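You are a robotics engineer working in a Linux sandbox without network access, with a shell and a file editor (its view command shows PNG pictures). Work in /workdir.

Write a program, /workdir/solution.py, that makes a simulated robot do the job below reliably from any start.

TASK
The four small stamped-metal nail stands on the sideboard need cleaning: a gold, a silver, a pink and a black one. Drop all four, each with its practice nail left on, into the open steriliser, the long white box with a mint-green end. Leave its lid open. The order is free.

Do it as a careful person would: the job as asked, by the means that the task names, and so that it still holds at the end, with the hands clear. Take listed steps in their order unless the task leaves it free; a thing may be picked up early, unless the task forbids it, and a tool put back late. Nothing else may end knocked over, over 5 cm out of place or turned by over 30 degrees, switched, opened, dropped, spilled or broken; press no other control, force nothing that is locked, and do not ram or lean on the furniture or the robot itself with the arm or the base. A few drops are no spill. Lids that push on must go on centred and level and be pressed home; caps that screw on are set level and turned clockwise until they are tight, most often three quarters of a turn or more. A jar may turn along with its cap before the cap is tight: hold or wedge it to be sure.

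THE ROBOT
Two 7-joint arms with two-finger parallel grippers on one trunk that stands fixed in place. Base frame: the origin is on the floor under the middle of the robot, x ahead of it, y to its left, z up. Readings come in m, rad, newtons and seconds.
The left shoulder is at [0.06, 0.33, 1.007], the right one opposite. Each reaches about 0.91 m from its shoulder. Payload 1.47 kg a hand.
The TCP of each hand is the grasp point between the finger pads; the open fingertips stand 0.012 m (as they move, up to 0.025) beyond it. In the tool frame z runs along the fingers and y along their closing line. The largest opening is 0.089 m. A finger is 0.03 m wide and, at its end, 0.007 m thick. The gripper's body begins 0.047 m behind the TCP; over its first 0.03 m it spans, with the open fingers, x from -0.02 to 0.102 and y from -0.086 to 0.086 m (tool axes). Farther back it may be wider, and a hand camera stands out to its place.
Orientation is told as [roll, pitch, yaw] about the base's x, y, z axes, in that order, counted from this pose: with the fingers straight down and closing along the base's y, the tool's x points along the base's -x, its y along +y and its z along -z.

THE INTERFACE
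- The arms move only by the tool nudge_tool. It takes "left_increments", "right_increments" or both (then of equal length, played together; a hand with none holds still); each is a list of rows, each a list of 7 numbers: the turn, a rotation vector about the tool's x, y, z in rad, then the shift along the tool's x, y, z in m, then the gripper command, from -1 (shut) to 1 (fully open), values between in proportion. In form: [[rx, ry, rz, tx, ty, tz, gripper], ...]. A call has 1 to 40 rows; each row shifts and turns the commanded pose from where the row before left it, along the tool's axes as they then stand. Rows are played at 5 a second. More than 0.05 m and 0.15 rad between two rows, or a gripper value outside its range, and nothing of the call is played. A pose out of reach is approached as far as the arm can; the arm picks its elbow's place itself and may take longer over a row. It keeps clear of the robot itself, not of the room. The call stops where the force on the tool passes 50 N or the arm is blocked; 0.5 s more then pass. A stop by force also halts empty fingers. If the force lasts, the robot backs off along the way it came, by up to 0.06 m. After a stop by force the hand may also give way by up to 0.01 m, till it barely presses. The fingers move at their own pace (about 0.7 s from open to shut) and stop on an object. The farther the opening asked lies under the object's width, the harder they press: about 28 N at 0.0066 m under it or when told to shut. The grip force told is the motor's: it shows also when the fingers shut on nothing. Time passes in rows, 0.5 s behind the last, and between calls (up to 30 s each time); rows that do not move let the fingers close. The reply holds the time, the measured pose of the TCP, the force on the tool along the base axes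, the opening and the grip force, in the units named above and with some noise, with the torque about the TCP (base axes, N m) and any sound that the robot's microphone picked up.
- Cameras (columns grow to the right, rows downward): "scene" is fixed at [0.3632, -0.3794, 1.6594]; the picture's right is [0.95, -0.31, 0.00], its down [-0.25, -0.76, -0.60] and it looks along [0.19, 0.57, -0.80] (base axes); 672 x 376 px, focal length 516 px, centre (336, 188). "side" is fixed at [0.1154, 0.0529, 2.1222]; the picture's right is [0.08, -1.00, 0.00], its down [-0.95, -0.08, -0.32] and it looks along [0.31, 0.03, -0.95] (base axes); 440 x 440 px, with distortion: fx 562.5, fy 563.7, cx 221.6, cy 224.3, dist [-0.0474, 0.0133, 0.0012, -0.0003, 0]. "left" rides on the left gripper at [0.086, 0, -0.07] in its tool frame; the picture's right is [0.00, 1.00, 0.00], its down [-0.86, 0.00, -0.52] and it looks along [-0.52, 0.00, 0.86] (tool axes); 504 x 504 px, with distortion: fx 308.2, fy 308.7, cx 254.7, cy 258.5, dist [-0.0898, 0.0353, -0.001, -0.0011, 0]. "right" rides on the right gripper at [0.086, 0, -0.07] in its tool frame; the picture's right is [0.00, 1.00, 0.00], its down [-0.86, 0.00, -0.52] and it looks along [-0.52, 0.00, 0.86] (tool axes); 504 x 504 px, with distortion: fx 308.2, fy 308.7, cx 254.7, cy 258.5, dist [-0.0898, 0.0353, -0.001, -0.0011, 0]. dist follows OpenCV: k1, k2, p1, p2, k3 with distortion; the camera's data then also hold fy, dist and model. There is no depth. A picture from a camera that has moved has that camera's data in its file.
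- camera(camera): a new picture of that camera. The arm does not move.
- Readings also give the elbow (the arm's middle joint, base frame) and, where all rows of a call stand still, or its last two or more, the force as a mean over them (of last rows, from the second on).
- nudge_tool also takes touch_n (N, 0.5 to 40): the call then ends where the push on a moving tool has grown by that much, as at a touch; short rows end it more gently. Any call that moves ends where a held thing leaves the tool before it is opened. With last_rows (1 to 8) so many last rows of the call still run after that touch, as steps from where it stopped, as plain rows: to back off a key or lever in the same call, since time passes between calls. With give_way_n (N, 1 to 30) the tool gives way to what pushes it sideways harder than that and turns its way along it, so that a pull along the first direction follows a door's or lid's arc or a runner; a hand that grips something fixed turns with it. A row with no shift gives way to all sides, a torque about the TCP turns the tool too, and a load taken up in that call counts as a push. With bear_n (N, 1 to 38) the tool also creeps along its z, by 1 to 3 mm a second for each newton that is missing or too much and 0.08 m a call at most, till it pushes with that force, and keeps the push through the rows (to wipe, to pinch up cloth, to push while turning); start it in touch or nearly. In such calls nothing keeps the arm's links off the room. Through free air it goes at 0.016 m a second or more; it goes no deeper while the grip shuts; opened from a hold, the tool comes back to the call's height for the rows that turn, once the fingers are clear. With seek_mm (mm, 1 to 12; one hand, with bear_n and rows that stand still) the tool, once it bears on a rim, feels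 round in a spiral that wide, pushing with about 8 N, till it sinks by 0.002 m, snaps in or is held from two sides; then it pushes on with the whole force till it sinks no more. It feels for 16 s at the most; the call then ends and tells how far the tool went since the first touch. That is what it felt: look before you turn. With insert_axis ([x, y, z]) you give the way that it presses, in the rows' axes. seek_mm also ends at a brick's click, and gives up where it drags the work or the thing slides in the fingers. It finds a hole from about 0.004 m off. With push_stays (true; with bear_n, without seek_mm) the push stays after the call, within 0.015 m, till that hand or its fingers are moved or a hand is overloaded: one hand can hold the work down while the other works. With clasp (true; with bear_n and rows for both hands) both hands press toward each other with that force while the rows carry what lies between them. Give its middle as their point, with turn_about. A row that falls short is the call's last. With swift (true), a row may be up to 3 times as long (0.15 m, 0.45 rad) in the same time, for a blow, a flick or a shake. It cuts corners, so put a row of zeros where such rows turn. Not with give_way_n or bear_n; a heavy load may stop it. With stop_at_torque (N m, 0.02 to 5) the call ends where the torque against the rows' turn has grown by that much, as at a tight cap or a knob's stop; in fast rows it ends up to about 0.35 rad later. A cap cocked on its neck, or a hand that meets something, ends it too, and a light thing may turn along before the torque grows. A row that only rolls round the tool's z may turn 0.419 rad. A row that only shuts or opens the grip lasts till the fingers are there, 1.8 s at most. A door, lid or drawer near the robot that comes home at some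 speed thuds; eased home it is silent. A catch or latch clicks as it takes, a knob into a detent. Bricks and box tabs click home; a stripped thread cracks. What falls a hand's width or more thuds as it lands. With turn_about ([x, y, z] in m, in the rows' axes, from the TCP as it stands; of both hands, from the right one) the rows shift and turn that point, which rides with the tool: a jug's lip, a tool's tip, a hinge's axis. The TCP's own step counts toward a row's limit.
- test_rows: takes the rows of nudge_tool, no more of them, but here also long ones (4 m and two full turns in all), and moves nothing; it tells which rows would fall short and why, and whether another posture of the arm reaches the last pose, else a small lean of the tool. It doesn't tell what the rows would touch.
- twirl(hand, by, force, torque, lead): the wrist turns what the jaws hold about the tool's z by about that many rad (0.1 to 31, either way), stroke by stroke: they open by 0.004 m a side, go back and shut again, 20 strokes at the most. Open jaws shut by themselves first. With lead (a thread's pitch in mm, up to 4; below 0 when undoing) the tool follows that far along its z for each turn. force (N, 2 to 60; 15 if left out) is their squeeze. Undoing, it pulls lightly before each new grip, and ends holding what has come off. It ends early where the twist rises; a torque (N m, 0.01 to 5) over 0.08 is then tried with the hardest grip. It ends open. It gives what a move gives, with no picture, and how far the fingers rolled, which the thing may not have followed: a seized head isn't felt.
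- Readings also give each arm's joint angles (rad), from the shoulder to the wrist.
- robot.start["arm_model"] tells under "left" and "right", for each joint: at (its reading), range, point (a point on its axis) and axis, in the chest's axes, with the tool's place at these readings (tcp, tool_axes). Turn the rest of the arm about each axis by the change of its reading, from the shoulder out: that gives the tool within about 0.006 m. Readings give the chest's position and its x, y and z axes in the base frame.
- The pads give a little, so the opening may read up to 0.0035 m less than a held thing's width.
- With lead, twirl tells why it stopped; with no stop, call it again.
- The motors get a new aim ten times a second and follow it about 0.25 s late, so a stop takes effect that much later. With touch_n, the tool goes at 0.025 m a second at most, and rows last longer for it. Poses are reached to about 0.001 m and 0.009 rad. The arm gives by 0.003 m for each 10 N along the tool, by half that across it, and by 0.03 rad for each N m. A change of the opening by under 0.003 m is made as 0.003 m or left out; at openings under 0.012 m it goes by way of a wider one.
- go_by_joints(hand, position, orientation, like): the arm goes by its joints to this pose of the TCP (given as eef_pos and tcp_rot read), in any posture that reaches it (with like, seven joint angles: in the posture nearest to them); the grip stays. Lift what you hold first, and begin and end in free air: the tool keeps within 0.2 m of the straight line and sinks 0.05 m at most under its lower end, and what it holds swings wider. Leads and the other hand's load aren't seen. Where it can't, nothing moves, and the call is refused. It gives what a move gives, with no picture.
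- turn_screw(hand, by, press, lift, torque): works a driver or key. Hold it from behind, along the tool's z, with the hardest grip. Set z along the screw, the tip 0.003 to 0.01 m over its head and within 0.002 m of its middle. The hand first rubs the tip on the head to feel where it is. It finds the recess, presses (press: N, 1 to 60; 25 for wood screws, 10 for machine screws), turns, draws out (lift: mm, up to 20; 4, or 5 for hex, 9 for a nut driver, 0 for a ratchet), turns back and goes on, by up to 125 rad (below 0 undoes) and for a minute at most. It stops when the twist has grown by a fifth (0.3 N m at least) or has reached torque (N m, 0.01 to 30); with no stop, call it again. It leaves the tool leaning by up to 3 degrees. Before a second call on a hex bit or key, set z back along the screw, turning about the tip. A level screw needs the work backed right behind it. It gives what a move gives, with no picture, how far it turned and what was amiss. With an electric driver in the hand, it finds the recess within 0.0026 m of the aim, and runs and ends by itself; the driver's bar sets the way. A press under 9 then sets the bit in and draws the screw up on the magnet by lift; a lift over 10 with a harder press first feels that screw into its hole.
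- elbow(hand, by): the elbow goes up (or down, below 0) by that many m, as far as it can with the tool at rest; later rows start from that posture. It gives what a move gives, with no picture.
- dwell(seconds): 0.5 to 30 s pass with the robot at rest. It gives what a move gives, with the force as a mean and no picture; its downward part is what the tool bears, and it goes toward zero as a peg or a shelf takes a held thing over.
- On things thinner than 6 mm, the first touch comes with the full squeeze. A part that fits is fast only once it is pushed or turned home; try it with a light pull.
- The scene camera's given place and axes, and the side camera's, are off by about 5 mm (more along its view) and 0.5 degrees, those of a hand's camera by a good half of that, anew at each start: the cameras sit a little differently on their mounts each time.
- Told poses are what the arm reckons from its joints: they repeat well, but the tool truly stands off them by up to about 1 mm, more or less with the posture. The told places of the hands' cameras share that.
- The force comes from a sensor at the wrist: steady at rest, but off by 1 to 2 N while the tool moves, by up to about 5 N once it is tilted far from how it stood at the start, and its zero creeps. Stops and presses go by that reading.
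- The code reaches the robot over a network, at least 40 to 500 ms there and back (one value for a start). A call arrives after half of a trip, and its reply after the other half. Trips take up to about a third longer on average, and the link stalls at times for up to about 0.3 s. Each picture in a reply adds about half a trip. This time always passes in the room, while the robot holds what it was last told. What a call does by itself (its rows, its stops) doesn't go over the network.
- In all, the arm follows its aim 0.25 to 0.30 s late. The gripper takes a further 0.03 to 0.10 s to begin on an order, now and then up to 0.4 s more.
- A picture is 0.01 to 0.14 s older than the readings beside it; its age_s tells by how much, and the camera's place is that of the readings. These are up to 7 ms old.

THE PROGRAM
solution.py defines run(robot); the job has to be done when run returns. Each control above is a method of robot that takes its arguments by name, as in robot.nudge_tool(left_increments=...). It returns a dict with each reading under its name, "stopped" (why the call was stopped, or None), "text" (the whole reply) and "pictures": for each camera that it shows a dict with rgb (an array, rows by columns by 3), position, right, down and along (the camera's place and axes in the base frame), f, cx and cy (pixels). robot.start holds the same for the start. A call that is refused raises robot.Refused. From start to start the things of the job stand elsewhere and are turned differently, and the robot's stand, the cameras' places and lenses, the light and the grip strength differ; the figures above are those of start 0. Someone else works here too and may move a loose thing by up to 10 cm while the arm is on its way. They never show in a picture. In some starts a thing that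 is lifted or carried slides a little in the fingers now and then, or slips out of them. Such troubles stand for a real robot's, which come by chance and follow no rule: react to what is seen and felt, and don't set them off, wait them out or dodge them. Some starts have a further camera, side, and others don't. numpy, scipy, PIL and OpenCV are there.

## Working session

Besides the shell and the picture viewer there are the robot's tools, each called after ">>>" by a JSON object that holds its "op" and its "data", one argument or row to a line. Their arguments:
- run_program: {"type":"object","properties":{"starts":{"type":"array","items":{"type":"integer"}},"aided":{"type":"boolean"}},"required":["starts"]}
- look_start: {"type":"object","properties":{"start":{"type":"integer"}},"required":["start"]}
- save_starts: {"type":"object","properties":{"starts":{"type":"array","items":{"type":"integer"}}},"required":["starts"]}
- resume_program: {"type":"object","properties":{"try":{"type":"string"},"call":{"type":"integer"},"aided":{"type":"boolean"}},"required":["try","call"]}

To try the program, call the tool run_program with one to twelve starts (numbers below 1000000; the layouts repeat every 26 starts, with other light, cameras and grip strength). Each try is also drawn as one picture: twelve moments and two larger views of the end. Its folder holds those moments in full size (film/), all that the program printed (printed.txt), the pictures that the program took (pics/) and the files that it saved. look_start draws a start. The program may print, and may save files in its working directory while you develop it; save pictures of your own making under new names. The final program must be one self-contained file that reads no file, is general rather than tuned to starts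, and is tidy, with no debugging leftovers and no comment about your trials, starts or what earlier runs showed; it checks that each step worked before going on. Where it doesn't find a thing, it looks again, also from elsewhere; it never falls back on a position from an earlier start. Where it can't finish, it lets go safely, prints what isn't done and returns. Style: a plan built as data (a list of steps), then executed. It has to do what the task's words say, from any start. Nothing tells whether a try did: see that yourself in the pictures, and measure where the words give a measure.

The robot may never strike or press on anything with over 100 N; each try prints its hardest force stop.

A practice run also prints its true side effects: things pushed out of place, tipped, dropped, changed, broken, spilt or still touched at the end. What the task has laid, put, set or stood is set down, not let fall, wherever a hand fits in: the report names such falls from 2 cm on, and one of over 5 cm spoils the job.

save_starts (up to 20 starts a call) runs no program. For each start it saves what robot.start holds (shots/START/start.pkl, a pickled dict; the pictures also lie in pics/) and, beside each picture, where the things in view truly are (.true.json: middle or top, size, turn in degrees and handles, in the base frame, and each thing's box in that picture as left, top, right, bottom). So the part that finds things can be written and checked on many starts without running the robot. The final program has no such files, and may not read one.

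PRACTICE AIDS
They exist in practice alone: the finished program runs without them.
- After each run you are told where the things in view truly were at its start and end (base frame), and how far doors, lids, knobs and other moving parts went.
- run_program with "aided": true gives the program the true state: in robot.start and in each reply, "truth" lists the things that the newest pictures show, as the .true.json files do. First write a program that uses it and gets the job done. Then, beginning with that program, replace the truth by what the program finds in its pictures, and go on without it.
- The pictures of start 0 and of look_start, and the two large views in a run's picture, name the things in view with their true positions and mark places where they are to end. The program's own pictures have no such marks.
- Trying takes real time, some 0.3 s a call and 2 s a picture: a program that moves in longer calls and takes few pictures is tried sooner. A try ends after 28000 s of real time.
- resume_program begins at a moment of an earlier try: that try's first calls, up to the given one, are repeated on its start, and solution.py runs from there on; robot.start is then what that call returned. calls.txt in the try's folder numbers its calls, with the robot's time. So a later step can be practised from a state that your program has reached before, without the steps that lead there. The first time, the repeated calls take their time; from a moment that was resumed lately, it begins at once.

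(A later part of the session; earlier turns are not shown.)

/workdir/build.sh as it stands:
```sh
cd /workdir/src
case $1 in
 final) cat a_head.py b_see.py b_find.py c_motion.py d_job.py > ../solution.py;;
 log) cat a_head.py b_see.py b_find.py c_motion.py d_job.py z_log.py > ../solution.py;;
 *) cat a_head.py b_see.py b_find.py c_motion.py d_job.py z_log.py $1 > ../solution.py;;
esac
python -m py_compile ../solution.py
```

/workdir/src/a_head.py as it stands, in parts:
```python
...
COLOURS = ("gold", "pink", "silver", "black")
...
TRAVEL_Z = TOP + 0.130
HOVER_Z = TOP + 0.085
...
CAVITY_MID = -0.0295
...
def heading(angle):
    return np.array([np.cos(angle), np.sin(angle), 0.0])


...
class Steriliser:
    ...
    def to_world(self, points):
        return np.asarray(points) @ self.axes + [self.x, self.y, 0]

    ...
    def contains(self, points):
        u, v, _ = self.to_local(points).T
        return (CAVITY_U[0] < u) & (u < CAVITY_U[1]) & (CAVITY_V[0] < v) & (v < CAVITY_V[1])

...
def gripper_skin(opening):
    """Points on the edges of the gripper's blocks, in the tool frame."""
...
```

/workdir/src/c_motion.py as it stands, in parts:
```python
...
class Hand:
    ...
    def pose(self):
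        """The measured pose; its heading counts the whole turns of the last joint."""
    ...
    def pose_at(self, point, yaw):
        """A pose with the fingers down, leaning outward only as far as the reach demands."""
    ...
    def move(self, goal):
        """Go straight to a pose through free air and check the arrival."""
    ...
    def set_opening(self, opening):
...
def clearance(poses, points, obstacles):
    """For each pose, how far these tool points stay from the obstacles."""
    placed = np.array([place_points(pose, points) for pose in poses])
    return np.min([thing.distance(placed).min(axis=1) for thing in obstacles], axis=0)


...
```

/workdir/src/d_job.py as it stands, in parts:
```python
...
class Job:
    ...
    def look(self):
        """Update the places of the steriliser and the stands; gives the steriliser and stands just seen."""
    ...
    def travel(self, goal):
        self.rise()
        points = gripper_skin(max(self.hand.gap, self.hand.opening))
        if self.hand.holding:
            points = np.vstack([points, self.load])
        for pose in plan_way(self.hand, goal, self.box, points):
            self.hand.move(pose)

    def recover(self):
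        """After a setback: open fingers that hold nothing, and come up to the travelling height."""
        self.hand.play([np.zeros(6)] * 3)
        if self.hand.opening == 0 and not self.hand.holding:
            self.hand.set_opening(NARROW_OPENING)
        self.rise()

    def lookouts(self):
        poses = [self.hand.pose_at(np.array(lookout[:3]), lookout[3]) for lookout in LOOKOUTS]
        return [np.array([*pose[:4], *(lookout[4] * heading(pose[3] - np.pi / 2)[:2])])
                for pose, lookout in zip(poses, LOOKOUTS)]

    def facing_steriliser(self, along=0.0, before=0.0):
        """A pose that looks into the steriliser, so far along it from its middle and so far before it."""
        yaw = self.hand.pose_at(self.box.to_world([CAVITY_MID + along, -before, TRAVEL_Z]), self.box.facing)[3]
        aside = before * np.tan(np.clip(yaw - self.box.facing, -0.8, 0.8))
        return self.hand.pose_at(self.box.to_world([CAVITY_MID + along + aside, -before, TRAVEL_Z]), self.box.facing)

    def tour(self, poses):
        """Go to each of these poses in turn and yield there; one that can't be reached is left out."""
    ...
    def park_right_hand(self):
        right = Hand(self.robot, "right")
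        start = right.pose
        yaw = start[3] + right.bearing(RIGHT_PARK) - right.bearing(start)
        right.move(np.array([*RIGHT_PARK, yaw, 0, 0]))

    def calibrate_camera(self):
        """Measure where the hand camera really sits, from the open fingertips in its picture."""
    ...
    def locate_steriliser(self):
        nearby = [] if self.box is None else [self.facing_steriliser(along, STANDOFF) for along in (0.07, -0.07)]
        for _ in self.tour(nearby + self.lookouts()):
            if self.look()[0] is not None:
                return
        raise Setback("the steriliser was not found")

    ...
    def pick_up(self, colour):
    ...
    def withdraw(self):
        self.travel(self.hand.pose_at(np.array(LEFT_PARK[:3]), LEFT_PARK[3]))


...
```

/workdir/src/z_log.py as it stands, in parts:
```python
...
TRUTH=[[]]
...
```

>>> {"op": "run_program", "data": {
  "starts": [26,27,29,32]
}}

```text
start 26: the program ran to its end; ended at 167 s after 86 calls; force stops 0; side effects: none; picture: runs/008_start26/film.png
truly, at the start (base frame, m): gold nail stand middle [0.49, -0.03, 0.818], turned -90.0 degrees; tool steriliser middle [0.677, 0.038, 0.834], turned -50.0 degrees; silver nail stand middle [0.49, 0.16, 0.818], turned -90.0 degrees; black nail stand middle [0.49, 0.25, 0.818], turned -90.0 degrees; pink nail stand middle [0.48, 0.07, 0.818], turned 0.0 degrees; practice nail middle [0.49, -0.03, 0.836], turned -90.0 degrees; disinfectant spray trigger middle [0.55, -0.319, 0.98], turned to -0.0 degrees (shut 0.0, open 20.0); practice nail middle [0.48, 0.07, 0.836], turned 0.0 degrees; sand polish bottle middle [0.708, -0.166, 1.334], turned -77.0 degrees; practice nail middle [0.49, 0.16, 0.836], turned -90.0 degrees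; practice nail middle [0.49, 0.25, 0.836], turned -90.0 degrees; sky polish bottle middle [0.7, 0.106, 1.334], turned -77.0 degrees; sky brush cap middle [0.7, 0.106, 1.349], turned -77.0 degrees; disinfectant spray middle [0.55, -0.35, 0.912], turned -90.0 degrees; steriliser lid middle [0.714, 0.107, 0.915], turned to 105.0 degrees (shut 0.0, open 105.0); steriliser start button middle [0.732, -0.06, 0.868], slid to -0.0 (shut 0.0, open 0.002)
truly, at the end (base frame, m): gold nail stand middle [0.695, 0.005, 0.83], turned -140.0 degrees; tool steriliser middle [0.677, 0.038, 0.834], turned -50.0 degrees; silver nail stand middle [0.639, 0.071, 0.83], turned -140.0 degrees; black nail stand middle [0.609, 0.104, 0.83], turned -138.0 degrees; pink nail stand middle [0.668, 0.037, 0.83], turned 40.0 degrees; practice nail middle [0.609, 0.104, 0.848], turned -138.0 degrees; practice nail middle [0.639, 0.071, 0.848], turned -140.0 degrees; disinfectant spray trigger middle [0.55, -0.319, 0.98], turned to -0.0 degrees (shut 0.0, open 20.0); practice nail middle [0.667, 0.037, 0.848], turned 40.0 degrees; steriliser lid middle [0.714, 0.107, 0.915], turned to 105.0 degrees (shut 0.0, open 105.0); practice nail middle [0.696, 0.005, 0.848], turned -140.0 degrees; disinfectant spray middle [0.55, -0.35, 0.912], turned -90.0 degrees; steriliser start button middle [0.732, -0.06, 0.868], slid to -0.0 (shut 0.0, open 0.002); sky polish bottle middle [0.7, 0.106, 1.334], turned -77.0 degrees; sponge middle [0.52, -0.48, 0.816]
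truly, parts that move: disinfectant spray trigger turns from 0 (shut) to 20 (open) degrees: -0 at the start, -0 to -0 on the way, -0 at the end; steriliser lid turns from 0 (shut) to 105 (open) degrees: 105 at the start, 105 to 105 on the way, 105 at the end; steriliser start button slides from 0 (shut) to 2 (open) mm: -0 at the start, -0 to -0 on the way, -0 at the end; top sideboard drawer slides from 0 (shut) to 308 (open) mm: 0 at the start, 0 to 0 on the way, 0 at the end; left sideboard door turns from 0 (shut) to 108 (open) degrees: 0 at the start, 0 to 0 on the way, 0 at the end
All four stands are in the steriliser, with their nails on.
max elbow y 0.3901 cpu 16.5

start 27: the program ran to its end; ended at 147 s after 83 calls; force stops 0; side effects: none; picture: runs/008_start27/film.png
truly, at the start (base frame, m): gold nail stand middle [0.39, -0.03, 0.818], turned -90.0 degrees; tool steriliser middle [0.639, 0.143, 0.834], turned -85.0 degrees; silver nail stand middle [0.39, 0.16, 0.818], turned -90.0 degrees; black nail stand middle [0.39, 0.25, 0.818], turned -90.0 degrees; pink nail stand middle [0.38, 0.07, 0.818], turned 0.0 degrees; practice nail middle [0.39, 0.25, 0.836], turned -90.0 degrees; practice nail middle [0.39, 0.16, 0.836], turned -90.0 degrees; plum polish bottle middle [0.6, 0.31, 1.334], turned -104.0 degrees; coral polish bottle middle [0.608, 0.242, 1.334], turned -95.0 degrees; practice nail middle [0.38, 0.07, 0.836], turned 0.0 degrees; ash polish bottle middle [0.6, -0.098, 1.334], turned -86.0 degrees; lemon polish bottle middle [0.608, 0.038, 1.334], turned -104.0 degrees; cocoa polish bottle middle [0.616, -0.03, 1.334], turned -95.0 degrees; mint polish bottle middle [0.616, 0.174, 1.334], turned -86.0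 degrees; practice nail middle [0.39, -0.03, 0.836], turned -90.0 degrees; sky polish bottle middle [0.6, 0.106, 1.334], turned -77.0 degrees
truly, at the end (base frame, m): gold nail stand middle [0.632, 0.147, 0.83], turned -172.0 degrees; tool steriliser middle [0.639, 0.143, 0.834], turned -85.0 degrees; silver nail stand middle [0.635, 0.105, 0.83], turned -175.0 degrees; black nail stand middle [0.623, 0.234, 0.83], turned -166.0 degrees; pink nail stand middle [0.629, 0.192, 0.83], turned 12.0 degrees; disinfectant spray trigger middle [0.45, -0.319, 0.98], turned to -0.0 degrees (shut 0.0, open 20.0); practice nail middle [0.629, 0.192, 0.848], turned 12.0 degrees; practice nail middle [0.632, 0.147, 0.848], turned -172.0 degrees; practice nail middle [0.623, 0.234, 0.848], turned -166.0 degrees; practice nail middle [0.636, 0.105, 0.848], turned -175.0 degrees; steriliser start button middle [0.627, 0.032, 0.868], slid to -0.0 (shut 0.0, open 0.002); disinfectant spray middle [0.45, -0.35, 0.912], turned -90.0 degrees; steriliser lid middle [0.71, 0.177, 0.915], turned to 105.0 degrees (shut 0.0, open 105.0); sky polish bottle middle [0.6, 0.106, 1.334], turned -77.0 degrees; mint polish bottle middle [0.616, 0.174, 1.334], turned -86.0 degrees; coral polish bottle middle [0.608, 0.242, 1.334], turned -95.0 degrees
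truly, parts that move: disinfectant spray trigger turns from 0 (shut) to 20 (open) degrees: -0 at the start, -0 to -0 on the way, -0 at the end; steriliser start button slides from 0 (shut) to 2 (open) mm: -0 at the start, -0 to -0 on the way, -0 at the end; steriliser lid turns from 0 (shut) to 105 (open) degrees: 105 at the start, 105 to 105 on the way, 105 at the end; left sideboard door turns from 0 (shut) to 108 (open) degrees: 0 at the start, 0 to 0 on the way, 0 at the end
All four stands are in the steriliser, with their nails on.
max elbow y 0.3931 cpu 14.8

start 29: the program ran to its end; ended at 178 s after 86 calls; force stops 0; side effects: none; picture: runs/008_start29/film.png
truly, at the start (base frame, m): gold nail stand middle [0.44, -0.08, 0.818], turned -90.0 degrees; tool steriliser middle [0.652, 0.032, 0.834], turned -71.0 degrees; silver nail stand middle [0.44, 0.11, 0.818], turned -90.0 degrees; black nail stand middle [0.44, 0.2, 0.818], turned -90.0 degrees; pink nail stand middle [0.43, 0.02, 0.818], turned 0.0 degrees; practice nail middle [0.44, -0.08, 0.836], turned -90.0 degrees; practice nail middle [0.43, 0.02, 0.836], turned 0.0 degrees; disinfectant spray trigger middle [0.5, -0.369, 0.98], turned to -0.0 degrees (shut 0.0, open 20.0); practice nail middle [0.44, 0.2, 0.836], turned -90.0 degrees; practice nail middle [0.44, 0.11, 0.836], turned -90.0 degrees; mint polish bottle middle [0.666, 0.124, 1.334], turned -86.0 degrees; steriliser start button middle [0.667, -0.08, 0.868], slid to -0.0 (shut 0.0, open 0.002); lemon polish bottle middle [0.658, -0.012, 1.334], turned -104.0 degrees; sky polish bottle middle [0.65, 0.056, 1.334], turned -77.0 degrees; sand polish bottle middle [0.658, -0.216, 1.334], turned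 -77.0 degrees; disinfectant spray middle [0.5, -0.4, 0.912], turned -90.0 degrees
truly, at the end (base frame, m): gold nail stand middle [0.643, 0.035, 0.83], turned -161.0 degrees; tool steriliser middle [0.652, 0.032, 0.834], turned -71.0 degrees; silver nail stand middle [0.616, 0.114, 0.83], turned -161.0 degrees; black nail stand middle [0.656, -0.005, 0.83], turned -161.0 degrees; pink nail stand middle [0.63, 0.077, 0.83], turned 18.0 degrees; practice nail middle [0.616, 0.114, 0.848], turned -161.0 degrees; disinfectant spray trigger middle [0.5, -0.369, 0.98], turned to -0.0 degrees (shut 0.0, open 20.0); practice nail middle [0.63, 0.077, 0.848], turned 18.0 degrees; practice nail middle [0.643, 0.035, 0.848], turned -161.0 degrees; steriliser lid middle [0.712, 0.082, 0.915], turned to 105.0 degrees (shut 0.0, open 105.0); practice nail middle [0.656, -0.005, 0.848], turned -161.0 degrees; disinfectant spray middle [0.5, -0.4, 0.912], turned -90.0 degrees; steriliser start button middle [0.667, -0.08, 0.868], slid to -0.0 (shut 0.0, open 0.002); sky polish bottle middle [0.65, 0.056, 1.334], turned -77.0 degrees; mint polish bottle middle [0.666, 0.124, 1.334], turned -86.0 degrees; sponge middle [0.47, -0.53, 0.816]
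truly, parts that move: disinfectant spray trigger turns from 0 (shut) to 20 (open) degrees: -0 at the start, -0 to -0 on the way, -0 at the end; steriliser start button slides from 0 (shut) to 2 (open) mm: -0 at the start, -0 to -0 on the way, -0 at the end; steriliser lid turns from 0 (shut) to 105 (open) degrees: 105 at the start, 105 to 105 on the way, 105 at the end; top sideboard drawer slides from 0 (shut) to 308 (open) mm: 0 at the start, 0 to 0 on the way, 0 at the end; left sideboard door turns from 0 (shut) to 108 (open) degrees: 0 at the start, 0 to 0 on the way, 0 at the end
All four stands are in the steriliser, with their nails on.
max elbow y 0.359 cpu 15.1

start 32: the program ran to its end; ended at 190 s after 83 calls; force stops 0; side effects: none; picture: runs/008_start32/film.png
truly, at the start (base frame, m): gold nail stand middle [0.39, -0.08, 0.818], turned -90.0 degrees; tool steriliser middle [0.566, 0.04, 0.834], turned -114.0 degrees; silver nail stand middle [0.39, 0.11, 0.818], turned -90.0 degrees; black nail stand middle [0.39, 0.2, 0.818], turned -90.0 degrees; pink nail stand middle [0.38, 0.02, 0.818], turned 0.0 degrees; practice nail middle [0.39, 0.2, 0.836], turned -90.0 degrees; steriliser start button middle [0.501, -0.052, 0.868], slid to -0.0 (shut 0.0, open 0.002); practice nail middle [0.39, -0.08, 0.836], turned -90.0 degrees; practice nail middle [0.39, 0.11, 0.836], turned -90.0 degrees; disinfectant spray trigger middle [0.45, -0.369, 0.98], turned to -0.0 degrees (shut 0.0, open 20.0); practice nail middle [0.38, 0.02, 0.836], turned 0.0 degrees; steriliser lid middle [0.644, 0.036, 0.915], turned to 105.0 degrees (shut 0.0, open 105.0); disinfectant spray middle [0.45, -0.4, 0.912], turned -90.0 degrees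; tool steriliser cord middle [0.64, -0.193, 0.818]
truly, at the end (base frame, m): gold nail stand middle [0.564, 0.047, 0.83], turned 176.0 degrees; tool steriliser middle [0.566, 0.04, 0.834], turned -114.0 degrees; silver nail stand middle [0.543, 0.01, 0.83], turned 173.0 degrees; black nail stand middle [0.595, 0.129, 0.83], turned -174.0 degrees; pink nail stand middle [0.58, 0.089, 0.83], turned 0.0 degrees; disinfectant spray trigger middle [0.45, -0.369, 0.98], turned to -0.0 degrees (shut 0.0, open 20.0); practice nail middle [0.58, 0.089, 0.848], turned 0.0 degrees; practice nail middle [0.564, 0.047, 0.848], turned 176.0 degrees; practice nail middle [0.543, 0.01, 0.848], turned 173.0 degrees; practice nail middle [0.595, 0.129, 0.848], turned -174.0 degrees; steriliser start button middle [0.501, -0.052, 0.868], slid to -0.0 (shut 0.0, open 0.002); steriliser lid middle [0.644, 0.036, 0.915], turned to 105.0 degrees (shut 0.0, open 105.0); disinfectant spray middle [0.45, -0.4, 0.912], turned -90.0 degrees; sponge middle [0.42, -0.53, 0.816]
truly, parts that move: steriliser start button slides from 0 (shut) to 2 (open) mm: -0 at the start, -0 to -0 on the way, -0 at the end; disinfectant spray trigger turns from 0 (shut) to 20 (open) degrees: -0 at the start, -0 to -0 on the way, -0 at the end; steriliser lid turns from 0 (shut) to 105 (open) degrees: 105 at the start, 105 to 105 on the way, 105 at the end; top sideboard drawer slides from 0 (shut) to 308 (open) mm: 0 at the start, 0 to 0 on the way, 0 at the end; left sideboard door turns from 0 (shut) to 108 (open) degrees: 0 at the start, 0 to 0 on the way, 0 at the end
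All four stands are in the steriliser, with their nails on.
max elbow y 0.3461 cpu 17.3
```

View /workdir/runs/008_start32/film.png

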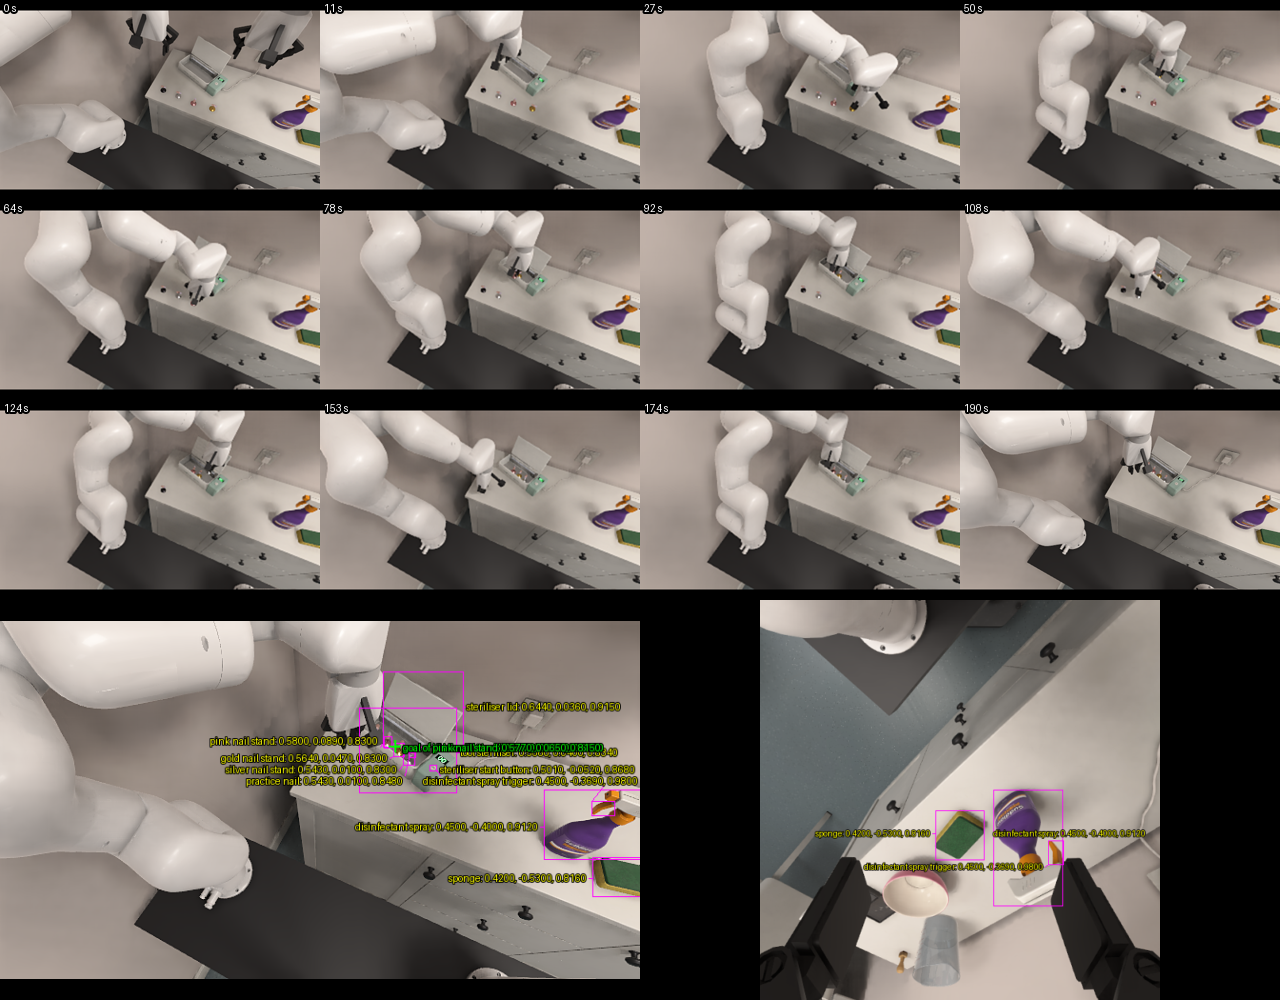

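```bash
cd /workdir; for r in runs/008_*; do echo $r $(grep -c "^look" $r/log.txt) looks, touches $(grep -c "stopped in row" $r/log.txt); done; grep "box" runs/008_start32/log.txt | cut -c1-230
```

```text
runs/008_start26 23 looks, touches 2
runs/008_start27 23 looks, touches 0
runs/008_start29 24 looks, touches 2
runs/008_start32 23 looks, touches 0
   box [ 5.634000e-01  3.890000e-02 -1.131979e+02] gold[ 0.3888 -0.08    0.8   ]a270s2.01 black[0.388  0.1996 0.8   ]a270s1.98 pink[0.3788 0.0204 0.8   ]a0s1.72 silver[0.3884 0.1104 0.8   ]a270s1.70
   box None gold[ 0.3904 -0.082   0.8   ]a270s1.90
   box None gold[ 0.39  -0.082  0.8  ]a270s1.95
   box [ 5.637000e-01  3.860000e-02 -1.129159e+02] silver[0.3892 0.1104 0.8   ]a270s1.60 pink[0.3792 0.0196 0.8   ]a0s1.60
   box [ 5.652000e-01  3.860000e-02 -1.134889e+02] 
   box [ 5.652000e-01  3.810000e-02 -1.134889e+02] gold[0.5632 0.0472 0.812 ]a175s1.87
   box [ 5.652000e-01  3.810000e-02 -1.134889e+02] pink[0.3784 0.02   0.8   ]a0s1.77 silver[0.388  0.1108 0.8   ]a275s1.61
   box None pink[0.3788 0.0204 0.8   ]a5s1.78 silver[0.3876 0.1092 0.8   ]a270s1.53
   box [ 5.639000e-01  3.880000e-02 -1.128541e+02] silver[0.3892 0.1104 0.8   ]a270s1.60
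   box [ 5.65400e-01  3.88000e-02 -1.13427e+02] gold[0.5636 0.0468 0.812 ]a175s1.85
   box [ 5.65400e-01  3.78000e-02 -1.13427e+02] gold[0.5636 0.0472 0.812 ]a175s1.84 pink[0.5804 0.0896 0.812 ]a0s1.69
   box None black[0.3904 0.1972 0.8   ]a270s2.10 silver[0.3908 0.1084 0.8   ]a270s1.78
   box None black[0.39   0.1968 0.8   ]a270s1.98 silver[0.3904 0.1088 0.8   ]a270s1.80
   box [ 5.634000e-01  3.880000e-02 -1.128541e+02] 
   box [ 5.659000e-01  4.030000e-02 -1.137708e+02] gold[0.5636 0.0476 0.812 ]a175s1.81 pink[0.5796 0.0896 0.812 ]a0s1.70
   box [ 5.65400e-01  3.83000e-02 -1.13427e+02] gold[0.5632 0.0472 0.812 ]a175s1.86 silver[0.5428 0.0104 0.812 ]a175s1.69 pink[0.5796 0.0896 0.812 ]a0s1.65
   box None black[0.39  0.198 0.8  ]a270s1.99
   box None black[0.39  0.198 0.8  ]a270s2.04
   box [ 5.636000e-01  3.880000e-02 -1.128541e+02] 
   box [ 5.636000e-01  3.880000e-02 -1.128541e+02] gold[0.5636 0.0468 0.812 ]a180s1.80 pink[0.58   0.0888 0.812 ]a0s1.74 silver[0.5428 0.01   0.812 ]a175s1.65
   box [ 5.65100e-01  3.78000e-02 -1.13427e+02] black[0.5932 0.1296 0.812 ]a185s1.97 gold[0.5632 0.0468 0.812 ]a175s1.86 silver[0.5428 0.0104 0.812 ]a175s1.75 pink[0.58   0.0892 0.812 ]a0s1.61
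   box [ 5.65600e-01  3.83000e-02 -1.13427e+02] black[0.5932 0.1296 0.812 ]a185s1.94 gold[0.5636 0.0472 0.812 ]a175s1.84 silver[0.5428 0.0104 0.812 ]a175s1.71 pink[0.58   0.0896 0.812 ]a0s1.55
```

```bash
cd /workdir; cat > src/y_p5.py <<'E'

def _run(robot):
    job=Job(robot); h=job.hand; rng=np.random.default_rng(int(robot.start['left_eef_pos'][0]*1e4))
    job.park_right_hand(); job.calibrate_camera(); job.locate_steriliser()
    x0=job.stands['gold'].foot[0]; y0=job.stands['gold'].foot[1]
    inbox=rng.choice(4)
    for k,c in enumerate(COLOURS):
        try:
            job.pick_up(c); src=job.source
            yaw=[0.5,1.57,1.0,2.0][k]
            if k==inbox:
                p=job.box.to_world([CAVITY_MID,-0.03,0.94]); yaw=job.box.facing; lean=0.9*heading(yaw-np.pi/2)[:2]
                job.travel(job.facing_steriliser(before=0.09)); yaw=h.pose[3]
                h.move(np.array([*h.pose[:2],0.95,yaw,*lean])); h.move(np.array([*p[:2],0.925,yaw,*lean]))
            else:
                p=np.array([x0+0.0,src[1]-0.01,0.93]); job.travel(h.pose_at(p,yaw)); yaw=h.pose[3]
                h.move(np.array([p[0]-0.01,p[1],0.93,yaw,0,-1.0])); h.move(np.array([p[0]-0.01,p[1],0.875,yaw,0,-1.0]))
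            h.set_opening(0.04); q=h.pose; h.move(np.array([q[0]-0.04,q[1],0.95,*q[3:]])); h.move(np.array([q[0]-0.06,q[1],0.94,q[3],0,0]))
        except Setback as e: print(c,e); job.recover()
    h.set_opening(0.03); T={}
    def note():
        job.look()
        for t in TRUTH[0]:
            if t['name'].endswith('stand'): T[t['name']]=t
    for _ in job.tour(job.lookouts()): note(); print('elbow',h.reading['left_elbow'])
    for _ in job.tour([job.facing_steriliser(a,b) for a,b in ((0,0),(0.06,0),(-0.06,0),(0,0.09))]): note()
    for n,t in list(T.items()):
        print(n,t['centre'],t['yaw'],t['tilt'],t['foot_top_z'])
        if t['centre'][2]>0.8 and not job.box.contains(np.array(t['centre'])):
            for yaw,z in ((0.4,TRAVEL_Z),(1.6,TRAVEL_Z),(1.6,HOVER_Z),(2.6,TRAVEL_Z)):
                try:
                    p=h.pose_at(np.array([*t['centre'][:2],z]),yaw)
                    if clearance([p],gripper_skin(0.03),[job.box])[0]<0.01: continue
                    h.move(p) if z==HOVER_Z else job.travel(p); note()
                except Setback as e: print(e); job.recover()
    job.withdraw()
E
sh build.sh y_p5.py
```

```text
(no output)
```

>>> {"op": "run_program", "data": {
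  "starts": [1,6,3],
  "aided": true
}}

```text
start 1: the program ran to its end; ended at 203 s after 111 calls; force stops 0; side effects: none; picture: runs/009_start1/film.png
truly, at the start (base frame, m): gold nail stand middle [0.39, -0.03, 0.818], turned -90.0 degrees; tool steriliser middle [0.639, 0.143, 0.834], turned -85.0 degrees; silver nail stand middle [0.39, 0.16, 0.818], turned -90.0 degrees; black nail stand middle [0.39, 0.25, 0.818], turned -90.0 degrees; pink nail stand middle [0.38, 0.07, 0.818], turned 0.0 degrees; ash polish bottle middle [0.6, -0.098, 1.334], turned -86.0 degrees; cocoa polish bottle middle [0.616, -0.03, 1.334], turned -95.0 degrees; lemon polish bottle middle [0.608, 0.038, 1.334], turned -104.0 degrees; sand polish bottle middle [0.608, -0.166, 1.334], turned -77.0 degrees; sky polish bottle middle [0.6, 0.106, 1.334], turned -77.0 degrees; ash brush cap middle [0.6, -0.098, 1.349], turned -86.0 degrees; cocoa brush cap middle [0.616, -0.03, 1.349], turned -95.0 degrees; practice nail middle [0.39, 0.25, 0.836], turned -90.0 degrees; lemon brush cap middle [0.608, 0.038, 1.349], turned -104.0 degrees; practice nail middle [0.39, -0.03, 0.836], turned -90.0 degrees; sand brush cap middle [0.608, -0.166, 1.349], turned -77.0 degrees
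truly, at the end (base frame, m): gold nail stand middle [0.391, -0.042, 0.818], turned -158.0 degrees; tool steriliser middle [0.639, 0.143, 0.834], turned -85.0 degrees; silver nail stand middle [0.396, 0.163, 0.818], turned -126.0 degrees; black nail stand middle [0.39, 0.25, 0.818], turned -90.0 degrees; pink nail stand middle [0.392, 0.063, 0.818], turned 89.0 degrees; practice nail middle [0.396, 0.163, 0.836], turned -126.0 degrees; practice nail middle [0.392, 0.063, 0.836], turned 89.0 degrees; practice nail middle [0.39, 0.25, 0.836], turned -90.0 degrees; disinfectant spray trigger middle [0.45, -0.319, 0.98], turned to -0.0 degrees (shut 0.0, open 20.0); practice nail middle [0.392, -0.042, 0.836], turned -158.0 degrees; steriliser start button middle [0.627, 0.032, 0.868], slid to -0.0 (shut 0.0, open 0.002); disinfectant spray middle [0.45, -0.35, 0.912], turned -90.0 degrees; steriliser lid middle [0.71, 0.177, 0.915], turned to 105.0 degrees (shut 0.0, open 105.0); sky polish bottle middle [0.6, 0.106, 1.334], turned -77.0 degrees; coral polish bottle middle [0.608, 0.242, 1.334], turned -95.0 degrees; lemon polish bottle middle [0.608, 0.038, 1.334], turned -104.0 degrees
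truly, parts that move: disinfectant spray trigger turns from 0 (shut) to 20 (open) degrees: -0 at the start, -0 to -0 on the way, -0 at the end; steriliser start button slides from 0 (shut) to 2 (open) mm: -0 at the start, -0 to -0 on the way, -0 at the end; steriliser lid turns from 0 (shut) to 105 (open) degrees: 105 at the start, 105 to 105 on the way, 105 at the end; left sideboard door turns from 0 (shut) to 108 (open) degrees: 0 at the start, 0 to 0 on the way, 0 at the end
silver the left arm was stopped: stopped in row 4 (left hand): the arm was blocked (forearm on something outside); the commanded pose is now the measured one
black the left arm was stopped: stopped in row 3 (left hand): the arm was blocked (forearm on something outside); the commanded pose is now the measured one
Looking elsewhere: the left arm was stopped: stopped in row 7 (left hand): the arm was blocked (forearm on something outside); the commanded pose is now the measured one.
Looking elsewhere: the left arm was stopped: stopped in row 4 (left hand): the arm was blocked (forearm on something outside); the commanded pose is now the measured one.
elbow [0.074, 0.306, 1.3029]
elbow [-0.0052, 0.397, 1.2889]
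elbow [0.083, 0.304, 1.303]
gold nail stand [0.391, -0.042, 0.818] -158.0 0 [0.8, 0.836]
silver nail stand [0.396, 0.163, 0.818] -126.0 0 [0.8, 0.836]
black nail stand [0.39, 0.25, 0.818] -90.0 0 [0.8, 0.836]
pink nail stand [0.392, 0.063, 0.818] 89.0 0 [0.8, 0.836]
max elbow y 0.4208 cpu 18.7

start 6: the program ran to its end; ended at 223 s after 107 calls; force stops 0; side effects: none; picture: runs/009_start6/film.png
truly, at the start (base frame, m): gold nail stand middle [0.39, -0.08, 0.818], turned -90.0 degrees; tool steriliser middle [0.566, 0.04, 0.834], turned -114.0 degrees; silver nail stand middle [0.39, 0.11, 0.818], turned -90.0 degrees; black nail stand middle [0.39, 0.2, 0.818], turned -90.0 degrees; pink nail stand middle [0.38, 0.02, 0.818], turned 0.0 degrees; plum polish bottle middle [0.6, 0.26, 1.334], turned -104.0 degrees; disinfectant spray trigger middle [0.45, -0.369, 0.98], turned to -0.0 degrees (shut 0.0, open 20.0); practice nail middle [0.39, -0.08, 0.836], turned -90.0 degrees; steriliser start button middle [0.501, -0.053, 0.868], slid to -0.0 (shut 0.0, open 0.002); coral polish bottle middle [0.608, 0.192, 1.334], turned -95.0 degrees; ash polish bottle middle [0.6, -0.148, 1.334], turned -86.0 degrees; cocoa polish bottle middle [0.616, -0.08, 1.334], turned -95.0 degrees; practice nail middle [0.38, 0.02, 0.836], turned 0.0 degrees; practice nail middle [0.39, 0.2, 0.836], turned -90.0 degrees; lemon polish bottle middle [0.608, -0.012, 1.334], turned -104.0 degrees; ash brush cap middle [0.6, -0.148, 1.349], turned -86.0 degrees
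truly, at the end (base frame, m): gold nail stand middle [0.56, 0.075, 0.83], turned -179.0 degrees; tool steriliser middle [0.566, 0.04, 0.834], turned -114.0 degrees; silver nail stand middle [0.391, 0.106, 0.818], turned -134.0 degrees; black nail stand middle [0.39, 0.2, 0.818], turned -90.0 degrees; pink nail stand middle [0.386, 0.016, 0.818], turned 80.0 degrees; practice nail middle [0.391, 0.107, 0.836], turned -134.0 degrees; practice nail middle [0.39, 0.2, 0.836], turned -90.0 degrees; practice nail middle [0.386, 0.016, 0.836], turned 80.0 degrees; practice nail middle [0.56, 0.075, 0.848], turned -179.0 degrees; disinfectant spray trigger middle [0.45, -0.369, 0.98], turned to -0.0 degrees (shut 0.0, open 20.0); steriliser start button middle [0.501, -0.053, 0.868], slid to -0.0 (shut 0.0, open 0.002); steriliser lid middle [0.644, 0.036, 0.915], turned to 105.0 degrees (shut 0.0, open 105.0); disinfectant spray middle [0.45, -0.4, 0.912], turned -90.0 degrees; coral polish bottle middle [0.608, 0.192, 1.334], turned -95.0 degrees; mint polish bottle middle [0.616, 0.124, 1.334], turned -86.0 degrees; sky polish bottle middle [0.6, 0.056, 1.334], turned -77.0 degrees
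truly, parts that move: disinfectant spray trigger turns from 0 (shut) to 20 (open) degrees: -0 at the start, -0 to -0 on the way, -0 at the end; steriliser start button slides from 0 (shut) to 2 (open) mm: -0 at the start, -0 to -0 on the way, -0 at the end; steriliser lid turns from 0 (shut) to 105 (open) degrees: 105 at the start, 105 to 105 on the way, 105 at the end; top sideboard drawer slides from 0 (shut) to 308 (open) mm: 0 at the start, 0 to 0 on the way, 0 at the end; left sideboard door turns from 0 (shut) to 108 (open) degrees: 0 at the start, 0 to 0 on the way, 0 at the end
Looking elsewhere: the left arm was stopped: stopped in row 4 (left hand): the arm was blocked (forearm on something outside); the commanded pose is now the measured one.
Looking elsewhere: the left arm was stopped: stopped in row 4 (left hand): the arm was blocked; the commanded pose is now the measured one.
silver the left arm was stopped: stopped in row 4 (left hand): the arm was blocked (forearm on something outside); the commanded pose is now the measured one
black the left arm was stopped: stopped in row 3 (left hand): the arm was blocked (forearm on something outside); the commanded pose is now the measured one
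Looking elsewhere: the left arm was stopped: stopped in row 4 (left hand): the arm was blocked (forearm on something outside); the commanded pose is now the measured one.
Looking elsewhere: the left arm was stopped: stopped in row 3 (left hand): the arm was blocked (forearm on something outside); the commanded pose is now the measured one.
elbow [0.069, 0.3031, 1.3031]
Looking elsewhere: the left arm was stopped: stopped in row 8 (left hand): the arm was blocked (forearm on something outside); the commanded pose is now the measured one.
elbow [0.0801, 0.3021, 1.3031]
gold nail stand [0.56, 0.075, 0.83] -179.0 0 [0.812, 0.848]
silver nail stand [0.391, 0.106, 0.818] -134.0 0 [0.8, 0.836]
black nail stand [0.39, 0.2, 0.818] -90.0 0 [0.8, 0.836]
pink nail stand [0.386, 0.016, 0.818] 80.0 0 [0.8, 0.836]
max elbow y 0.3791 cpu 19.0

start 3: the program ran to its end; ended at 199 s after 102 calls; force stops 0; side effects: none; picture: runs/009_start3/film.png
truly, at the start (base frame, m): gold nail stand middle [0.44, -0.08, 0.818], turned -90.0 degrees; tool steriliser middle [0.652, 0.032, 0.834], turned -71.0 degrees; silver nail stand middle [0.44, 0.11, 0.818], turned -90.0 degrees; black nail stand middle [0.44, 0.2, 0.818], turned -90.0 degrees; pink nail stand middle [0.43, 0.02, 0.818], turned 0.0 degrees; practice nail middle [0.44, -0.08, 0.836], turned -90.0 degrees; practice nail middle [0.43, 0.02, 0.836], turned 0.0 degrees; plum polish bottle middle [0.65, 0.26, 1.334], turned -104.0 degrees; coral polish bottle middle [0.658, 0.192, 1.334], turned -95.0 degrees; practice nail middle [0.44, 0.2, 0.836], turned -90.0 degrees; mint polish bottle middle [0.666, 0.124, 1.334], turned -86.0 degrees; coral brush cap middle [0.658, 0.192, 1.349], turned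 -95.0 degrees; practice nail middle [0.44, 0.11, 0.836], turned -90.0 degrees; sky polish bottle middle [0.65, 0.056, 1.334], turned -77.0 degrees; disinfectant spray trigger middle [0.5, -0.369, 0.98], turned to -0.0 degrees (shut 0.0, open 20.0); ash polish bottle middle [0.65, -0.148, 1.334], turned -86.0 degrees
truly, at the end (base frame, m): gold nail stand middle [0.641, 0.064, 0.83], turned -160.0 degrees; tool steriliser middle [0.652, 0.032, 0.834], turned -71.0 degrees; silver nail stand middle [0.448, 0.107, 0.818], turned -124.0 degrees; black nail stand middle [0.44, 0.2, 0.818], turned -90.0 degrees; pink nail stand middle [0.436, 0.015, 0.818], turned 90.0 degrees; practice nail middle [0.44, 0.2, 0.836], turned -90.0 degrees; practice nail middle [0.449, 0.107, 0.836], turned -124.0 degrees; practice nail middle [0.436, 0.015, 0.836], turned 90.0 degrees; disinfectant spray trigger middle [0.5, -0.369, 0.98], turned to -0.0 degrees (shut 0.0, open 20.0); practice nail middle [0.642, 0.064, 0.848], turned -160.0 degrees; steriliser lid middle [0.712, 0.082, 0.915], turned to 105.0 degrees (shut 0.0, open 105.0); disinfectant spray middle [0.5, -0.4, 0.912], turned -90.0 degrees; steriliser start button middle [0.667, -0.08, 0.868], slid to -0.0 (shut 0.0, open 0.002); coral polish bottle middle [0.658, 0.192, 1.334], turned -95.0 degrees; sky polish bottle middle [0.65, 0.056, 1.334], turned -77.0 degrees; mint polish bottle middle [0.666, 0.124, 1.334], turned -86.0 degrees
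truly, parts that move: disinfectant spray trigger turns from 0 (shut) to 20 (open) degrees: -0 at the start, -0 to -0 on the way, -0 at the end; steriliser lid turns from 0 (shut) to 105 (open) degrees: 105 at the start, 105 to 105 on the way, 105 at the end; steriliser start button slides from 0 (shut) to 2 (open) mm: -0 at the start, -0 to -0 on the way, -0 at the end; top sideboard drawer slides from 0 (shut) to 308 (open) mm: 0 at the start, 0 to 0 on the way, 0 at the end; left sideboard door turns from 0 (shut) to 108 (open) degrees: 0 at the start, 0 to 0 on the way, 0 at the end
silver the left arm was stopped: stopped in row 5 (left hand): the arm was blocked (forearm on something outside); the commanded pose is now the measured one
black the left arm was stopped: stopped in row 5 (left hand): the arm was blocked (forearm on something outside); the commanded pose is now the measured one
Looking elsewhere: the left arm was stopped: stopped in row 7 (left hand): the arm was blocked (forearm on something outside); the commanded pose is now the measured one.
Looking elsewhere: the left arm was stopped: stopped in row 4 (left hand): the arm was blocked (forearm on something outside); the commanded pose is now the measured one.
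elbow [0.0681, 0.305, 1.3029]
Looking elsewhere: the left arm was stopped: stopped in row 8 (left hand): the arm was blocked (forearm on something outside); the commanded pose is now the measured one.
elbow [0.078, 0.303, 1.3029]
gold nail stand [0.641, 0.064, 0.83] -160.0 0 [0.812, 0.848]
silver nail stand [0.448, 0.107, 0.818] -124.0 0 [0.8, 0.836]
black nail stand [0.44, 0.2, 0.818] -90.0 0 [0.8, 0.836]
pink nail stand [0.436, 0.015, 0.818] 90.0 0 [0.8, 0.836]
max elbow y 0.3691 cpu 15.1
```

```bash
cd /workdir; for r in 6 1; do echo == $r; grep -B1 "blocked" runs/009_start$r/log.txt | cut -c1-175 | grep -v "^--"; done; sed -n 1,16p runs/009_start6/log.txt | cut -c1-150; ls runs/009_start6/film
```

```text
== 6
11.8 [0.3943, 0.1516, 1.0944] [-0.23, -0.079, 1.244] F[0.5, -0.1, -0.2] gap 0.0889 0.0 j7 -1.395 elb [-0.036, 0.3571, 1.2871]  []
14.1 [0.3956, 0.1441, 1.0896] [-0.199, -0.154, 0.933] F[0.2, -0.2, 0.0] gap 0.0889 0.1 j7 -1.709 elb [-0.0368, 0.3499, 1.2878] stopped in row 4 (left hand): the arm was blocke
15.5 [0.3956, 0.1441, 1.0896] [-0.199, -0.154, 0.933] F[0.1, -0.1, 0.1] gap 0.0889 0.1 j7 -1.707 elb [-0.0359, 0.351, 1.288]  []
18.4 [0.3861, 0.1713, 1.0697] [-0.134, -0.213, 0.738] F[0.1, -0.1, 0.0] gap 0.0889 0.0 j7 -1.939 elb [-0.0549, 0.352, 1.281] stopped in row 4 (left hand): the arm was blocked;
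119.9 [0.3385, 0.0992, 0.9499] [-0.917, -0.469, 1.232] F[0.6, -1.1, -0.3] gap 0.0403 0.0 j7 -0.367 elb [-0.1258, 0.356, 1.2381]  []
121.3 [0.3366, 0.0995, 0.9492] [-0.764, -0.419, 1.173] F[0.7, -0.4, -0.3] gap 0.0403 0.0 j7 -0.578 elb [-0.097, 0.3791, 1.255] stopped in row 4 (left hand): the arm was blocke
122.7 [0.3366, 0.0992, 0.9494] [-0.766, -0.417, 1.175] F[0.8, -0.5, -0.5] gap 0.0403 0.2 j7 -0.572 elb [-0.097, 0.3791, 1.255]  []
124.8 [0.3404, 0.1043, 0.949] [-0.747, -0.405, 1.178] F[0.7, -0.6, -0.4] gap 0.0403 0.0 j7 -0.658 elb [-0.1051, 0.3711, 1.2518] stopped in row 3 (left hand): the arm was block
128.0 [0.3403, 0.1044, 0.9489] [-0.747, -0.405, 1.178] F[0.5, -0.2, -0.4] gap 0.0302 0.1 j7 -0.656 elb [-0.1051, 0.3711, 1.2518]  []
130.2 [0.344, 0.1065, 0.9483] [-0.665, -0.426, 1.1] F[0.7, -0.1, -0.4] gap 0.0302 0.0 j7 -0.855 elb [-0.101, 0.3671, 1.254] stopped in row 4 (left hand): the arm was blocked (
131.6 [0.344, 0.1066, 0.9483] [-0.667, -0.426, 1.1] F[0.8, -0.4, -0.5] gap 0.0302 0.1 j7 -0.855 elb [-0.101, 0.3671, 1.254]  []
133.6 [0.346, 0.1136, 0.947] [-0.62, -0.424, 1.061] F[0.5, -0.3, -0.2] gap 0.0302 0.0 j7 -0.995 elb [-0.104, 0.3658, 1.2529] stopped in row 3 (left hand): the arm was blocked 
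   box [ 5.628000e-01  3.930000e-02 -1.136356e+02] pink[0.3836 0.016  0.8   ]a80s1.73 silver[0.3872 0.1072 0.8   ]a225s1.59
144.3 [0.3288, 0.0943, 1.0207] [-0.014, -0.047, 0.005] F[0.6, 0.5, -0.2] gap 0.0302 0.0 j7 -2.452 elb [-0.0119, 0.3689, 1.293] stopped in row 8 (left hand): the arm was blocke
== 1
94.3 [0.3393, 0.1478, 0.9499] [-0.929, -0.471, 1.241] F[1.0, -0.3, -0.1] gap 0.0404 0.3 j7 -0.433 elb [-0.1421, 0.398, 1.2149]  []
95.6 [0.3374, 0.148, 0.9492] [-0.803, -0.426, 1.185] F[1.0, -0.4, 0.1] gap 0.0404 0.0 j7 -0.618 elb [-0.1199, 0.4208, 1.2261] stopped in row 4 (left hand): the arm was blocked
97.0 [0.3374, 0.148, 0.9493] [-0.803, -0.426, 1.185] F[1.3, -0.3, 0.2] gap 0.0404 0.0 j7 -0.618 elb [-0.1199, 0.4208, 1.2261]  []
99.5 [0.3417, 0.1563, 0.9483] [-0.773, -0.408, 1.208] F[1.4, -0.1, 0.0] gap 0.0404 0.1 j7 -0.716 elb [-0.128, 0.409, 1.2238] stopped in row 3 (left hand): the arm was blocked 
102.3 [0.3417, 0.1563, 0.9483] [-0.773, -0.407, 1.208] F[1.2, 0.2, 0.0] gap 0.0304 0.0 j7 -0.716 elb [-0.128, 0.409, 1.2238]  []
105.0 [0.3522, 0.1494, 0.9427] [-0.45, -0.447, 0.869] F[0.9, 0.0, 0.1] gap 0.0304 0.0 j7 -1.234 elb [-0.0799, 0.407, 1.2579] stopped in row 7 (left hand): the arm was blocked 
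106.2 [0.3522, 0.1492, 0.9428] [-0.452, -0.447, 0.869] F[0.9, -0.2, 0.4] gap 0.0304 0.1 j7 -1.234 elb [-0.0799, 0.407, 1.2579]  []
108.6 [0.3569, 0.1677, 0.938] [-0.334, -0.403, 0.761] F[0.7, 0.2, 0.1] gap 0.0304 0.1 j7 -1.497 elb [-0.0749, 0.406, 1.2612] stopped in row 4 (left hand): the arm was blocked 
2.7 [0.3701, 0.2779, 1.157] [0.0, 0.0, 0.0] F[0.0, 0.0, -0.1] gap 0.0889 0.0 j7 2.768 elb [-0.004, 0.1679, 1.2481]  []
11.8 [0.3943, 0.1516, 1.0944] [-0.23, -0.079, 1.244] F[0.5, -0.1, -0.2] gap 0.0889 0.0 j7 -1.395 elb [-0.036, 0.3571, 1.2871]  []
14.1 [0.3956, 0.1441, 1.0896] [-0.199, -0.154, 0.933] F[0.2, -0.2, 0.0] gap 0.0889 0.1 j7 -1.709 elb [-0.0368, 0.3499, 1.2878] stopped in row 4 (left 
15.5 [0.3956, 0.1441, 1.0896] [-0.199, -0.154, 0.933] F[0.1, -0.1, 0.1] gap 0.0889 0.1 j7 -1.707 elb [-0.0359, 0.351, 1.288]  []
18.4 [0.3861, 0.1713, 1.0697] [-0.134, -0.213, 0.738] F[0.1, -0.1, 0.0] gap 0.0889 0.0 j7 -1.939 elb [-0.0549, 0.352, 1.281] stopped in row 4 (left ha
19.8 [0.3861, 0.1711, 1.0696] [-0.134, -0.214, 0.738] F[0.1, -0.1, 0.0] gap 0.0889 0.1 j7 -1.939 elb [-0.0549, 0.352, 1.281]  []
22.8 [0.3801, -0.0603, 1.0402] [0.004, -0.3, -0.201] F[0.3, -0.1, 0.1] gap 0.0889 0.1 j7 -2.304 elb [0.067, 0.3009, 1.303]  []
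look 1
25.6 [0.3802, -0.0598, 1.04] [0.002, -0.3, -0.201] F[0.3, -0.1, 0.0] gap 0.0158 0.1 j7 -2.304 elb [0.067, 0.3009, 1.303]  []
28.0 [0.3992, 0.1206, 1.0801] [-0.003, -0.302, 0.002] F[0.5, -0.3, -0.1] gap 0.0158 0.0 j7 -2.529 elb [-0.0279, 0.3561, 1.2901]  []
look 2
   box [ 5.628000e-01  3.930000e-02 -1.136356e+02] black[0.388  0.1992 0.8   ]a270s1.95 gold[ 0.3884 -0.0788  0.8   ]a270s1.94 pink[0.3784 0.0212 0.8 
31.9 [0.38, 0.12, 0.9294] [0.002, 0.002, 0.002] F[0.3, 0.1, -0.2] gap 0.04 0.1 j7 -2.59 elb [0.0381, 0.3319, 1.3039]  []
35.4 [0.3883, -0.0785, 0.9306] [0.002, 0.005, 1.305] F[0.2, 0.0, -0.1] gap 0.04 0.1 j7 -0.888 elb [0.145, 0.2539, 1.282]  []
look 3
   box None gold[ 0.3892 -0.082   0.8   ]a270s1.88
00_0s.png
01_26s.png
02_38s.png
03_59s.png
04_72s.png
05_91s.png
06_102s.png
07_123s.png
08_139s.png
09_166s.png
10_188s.png
11_223s.png
```

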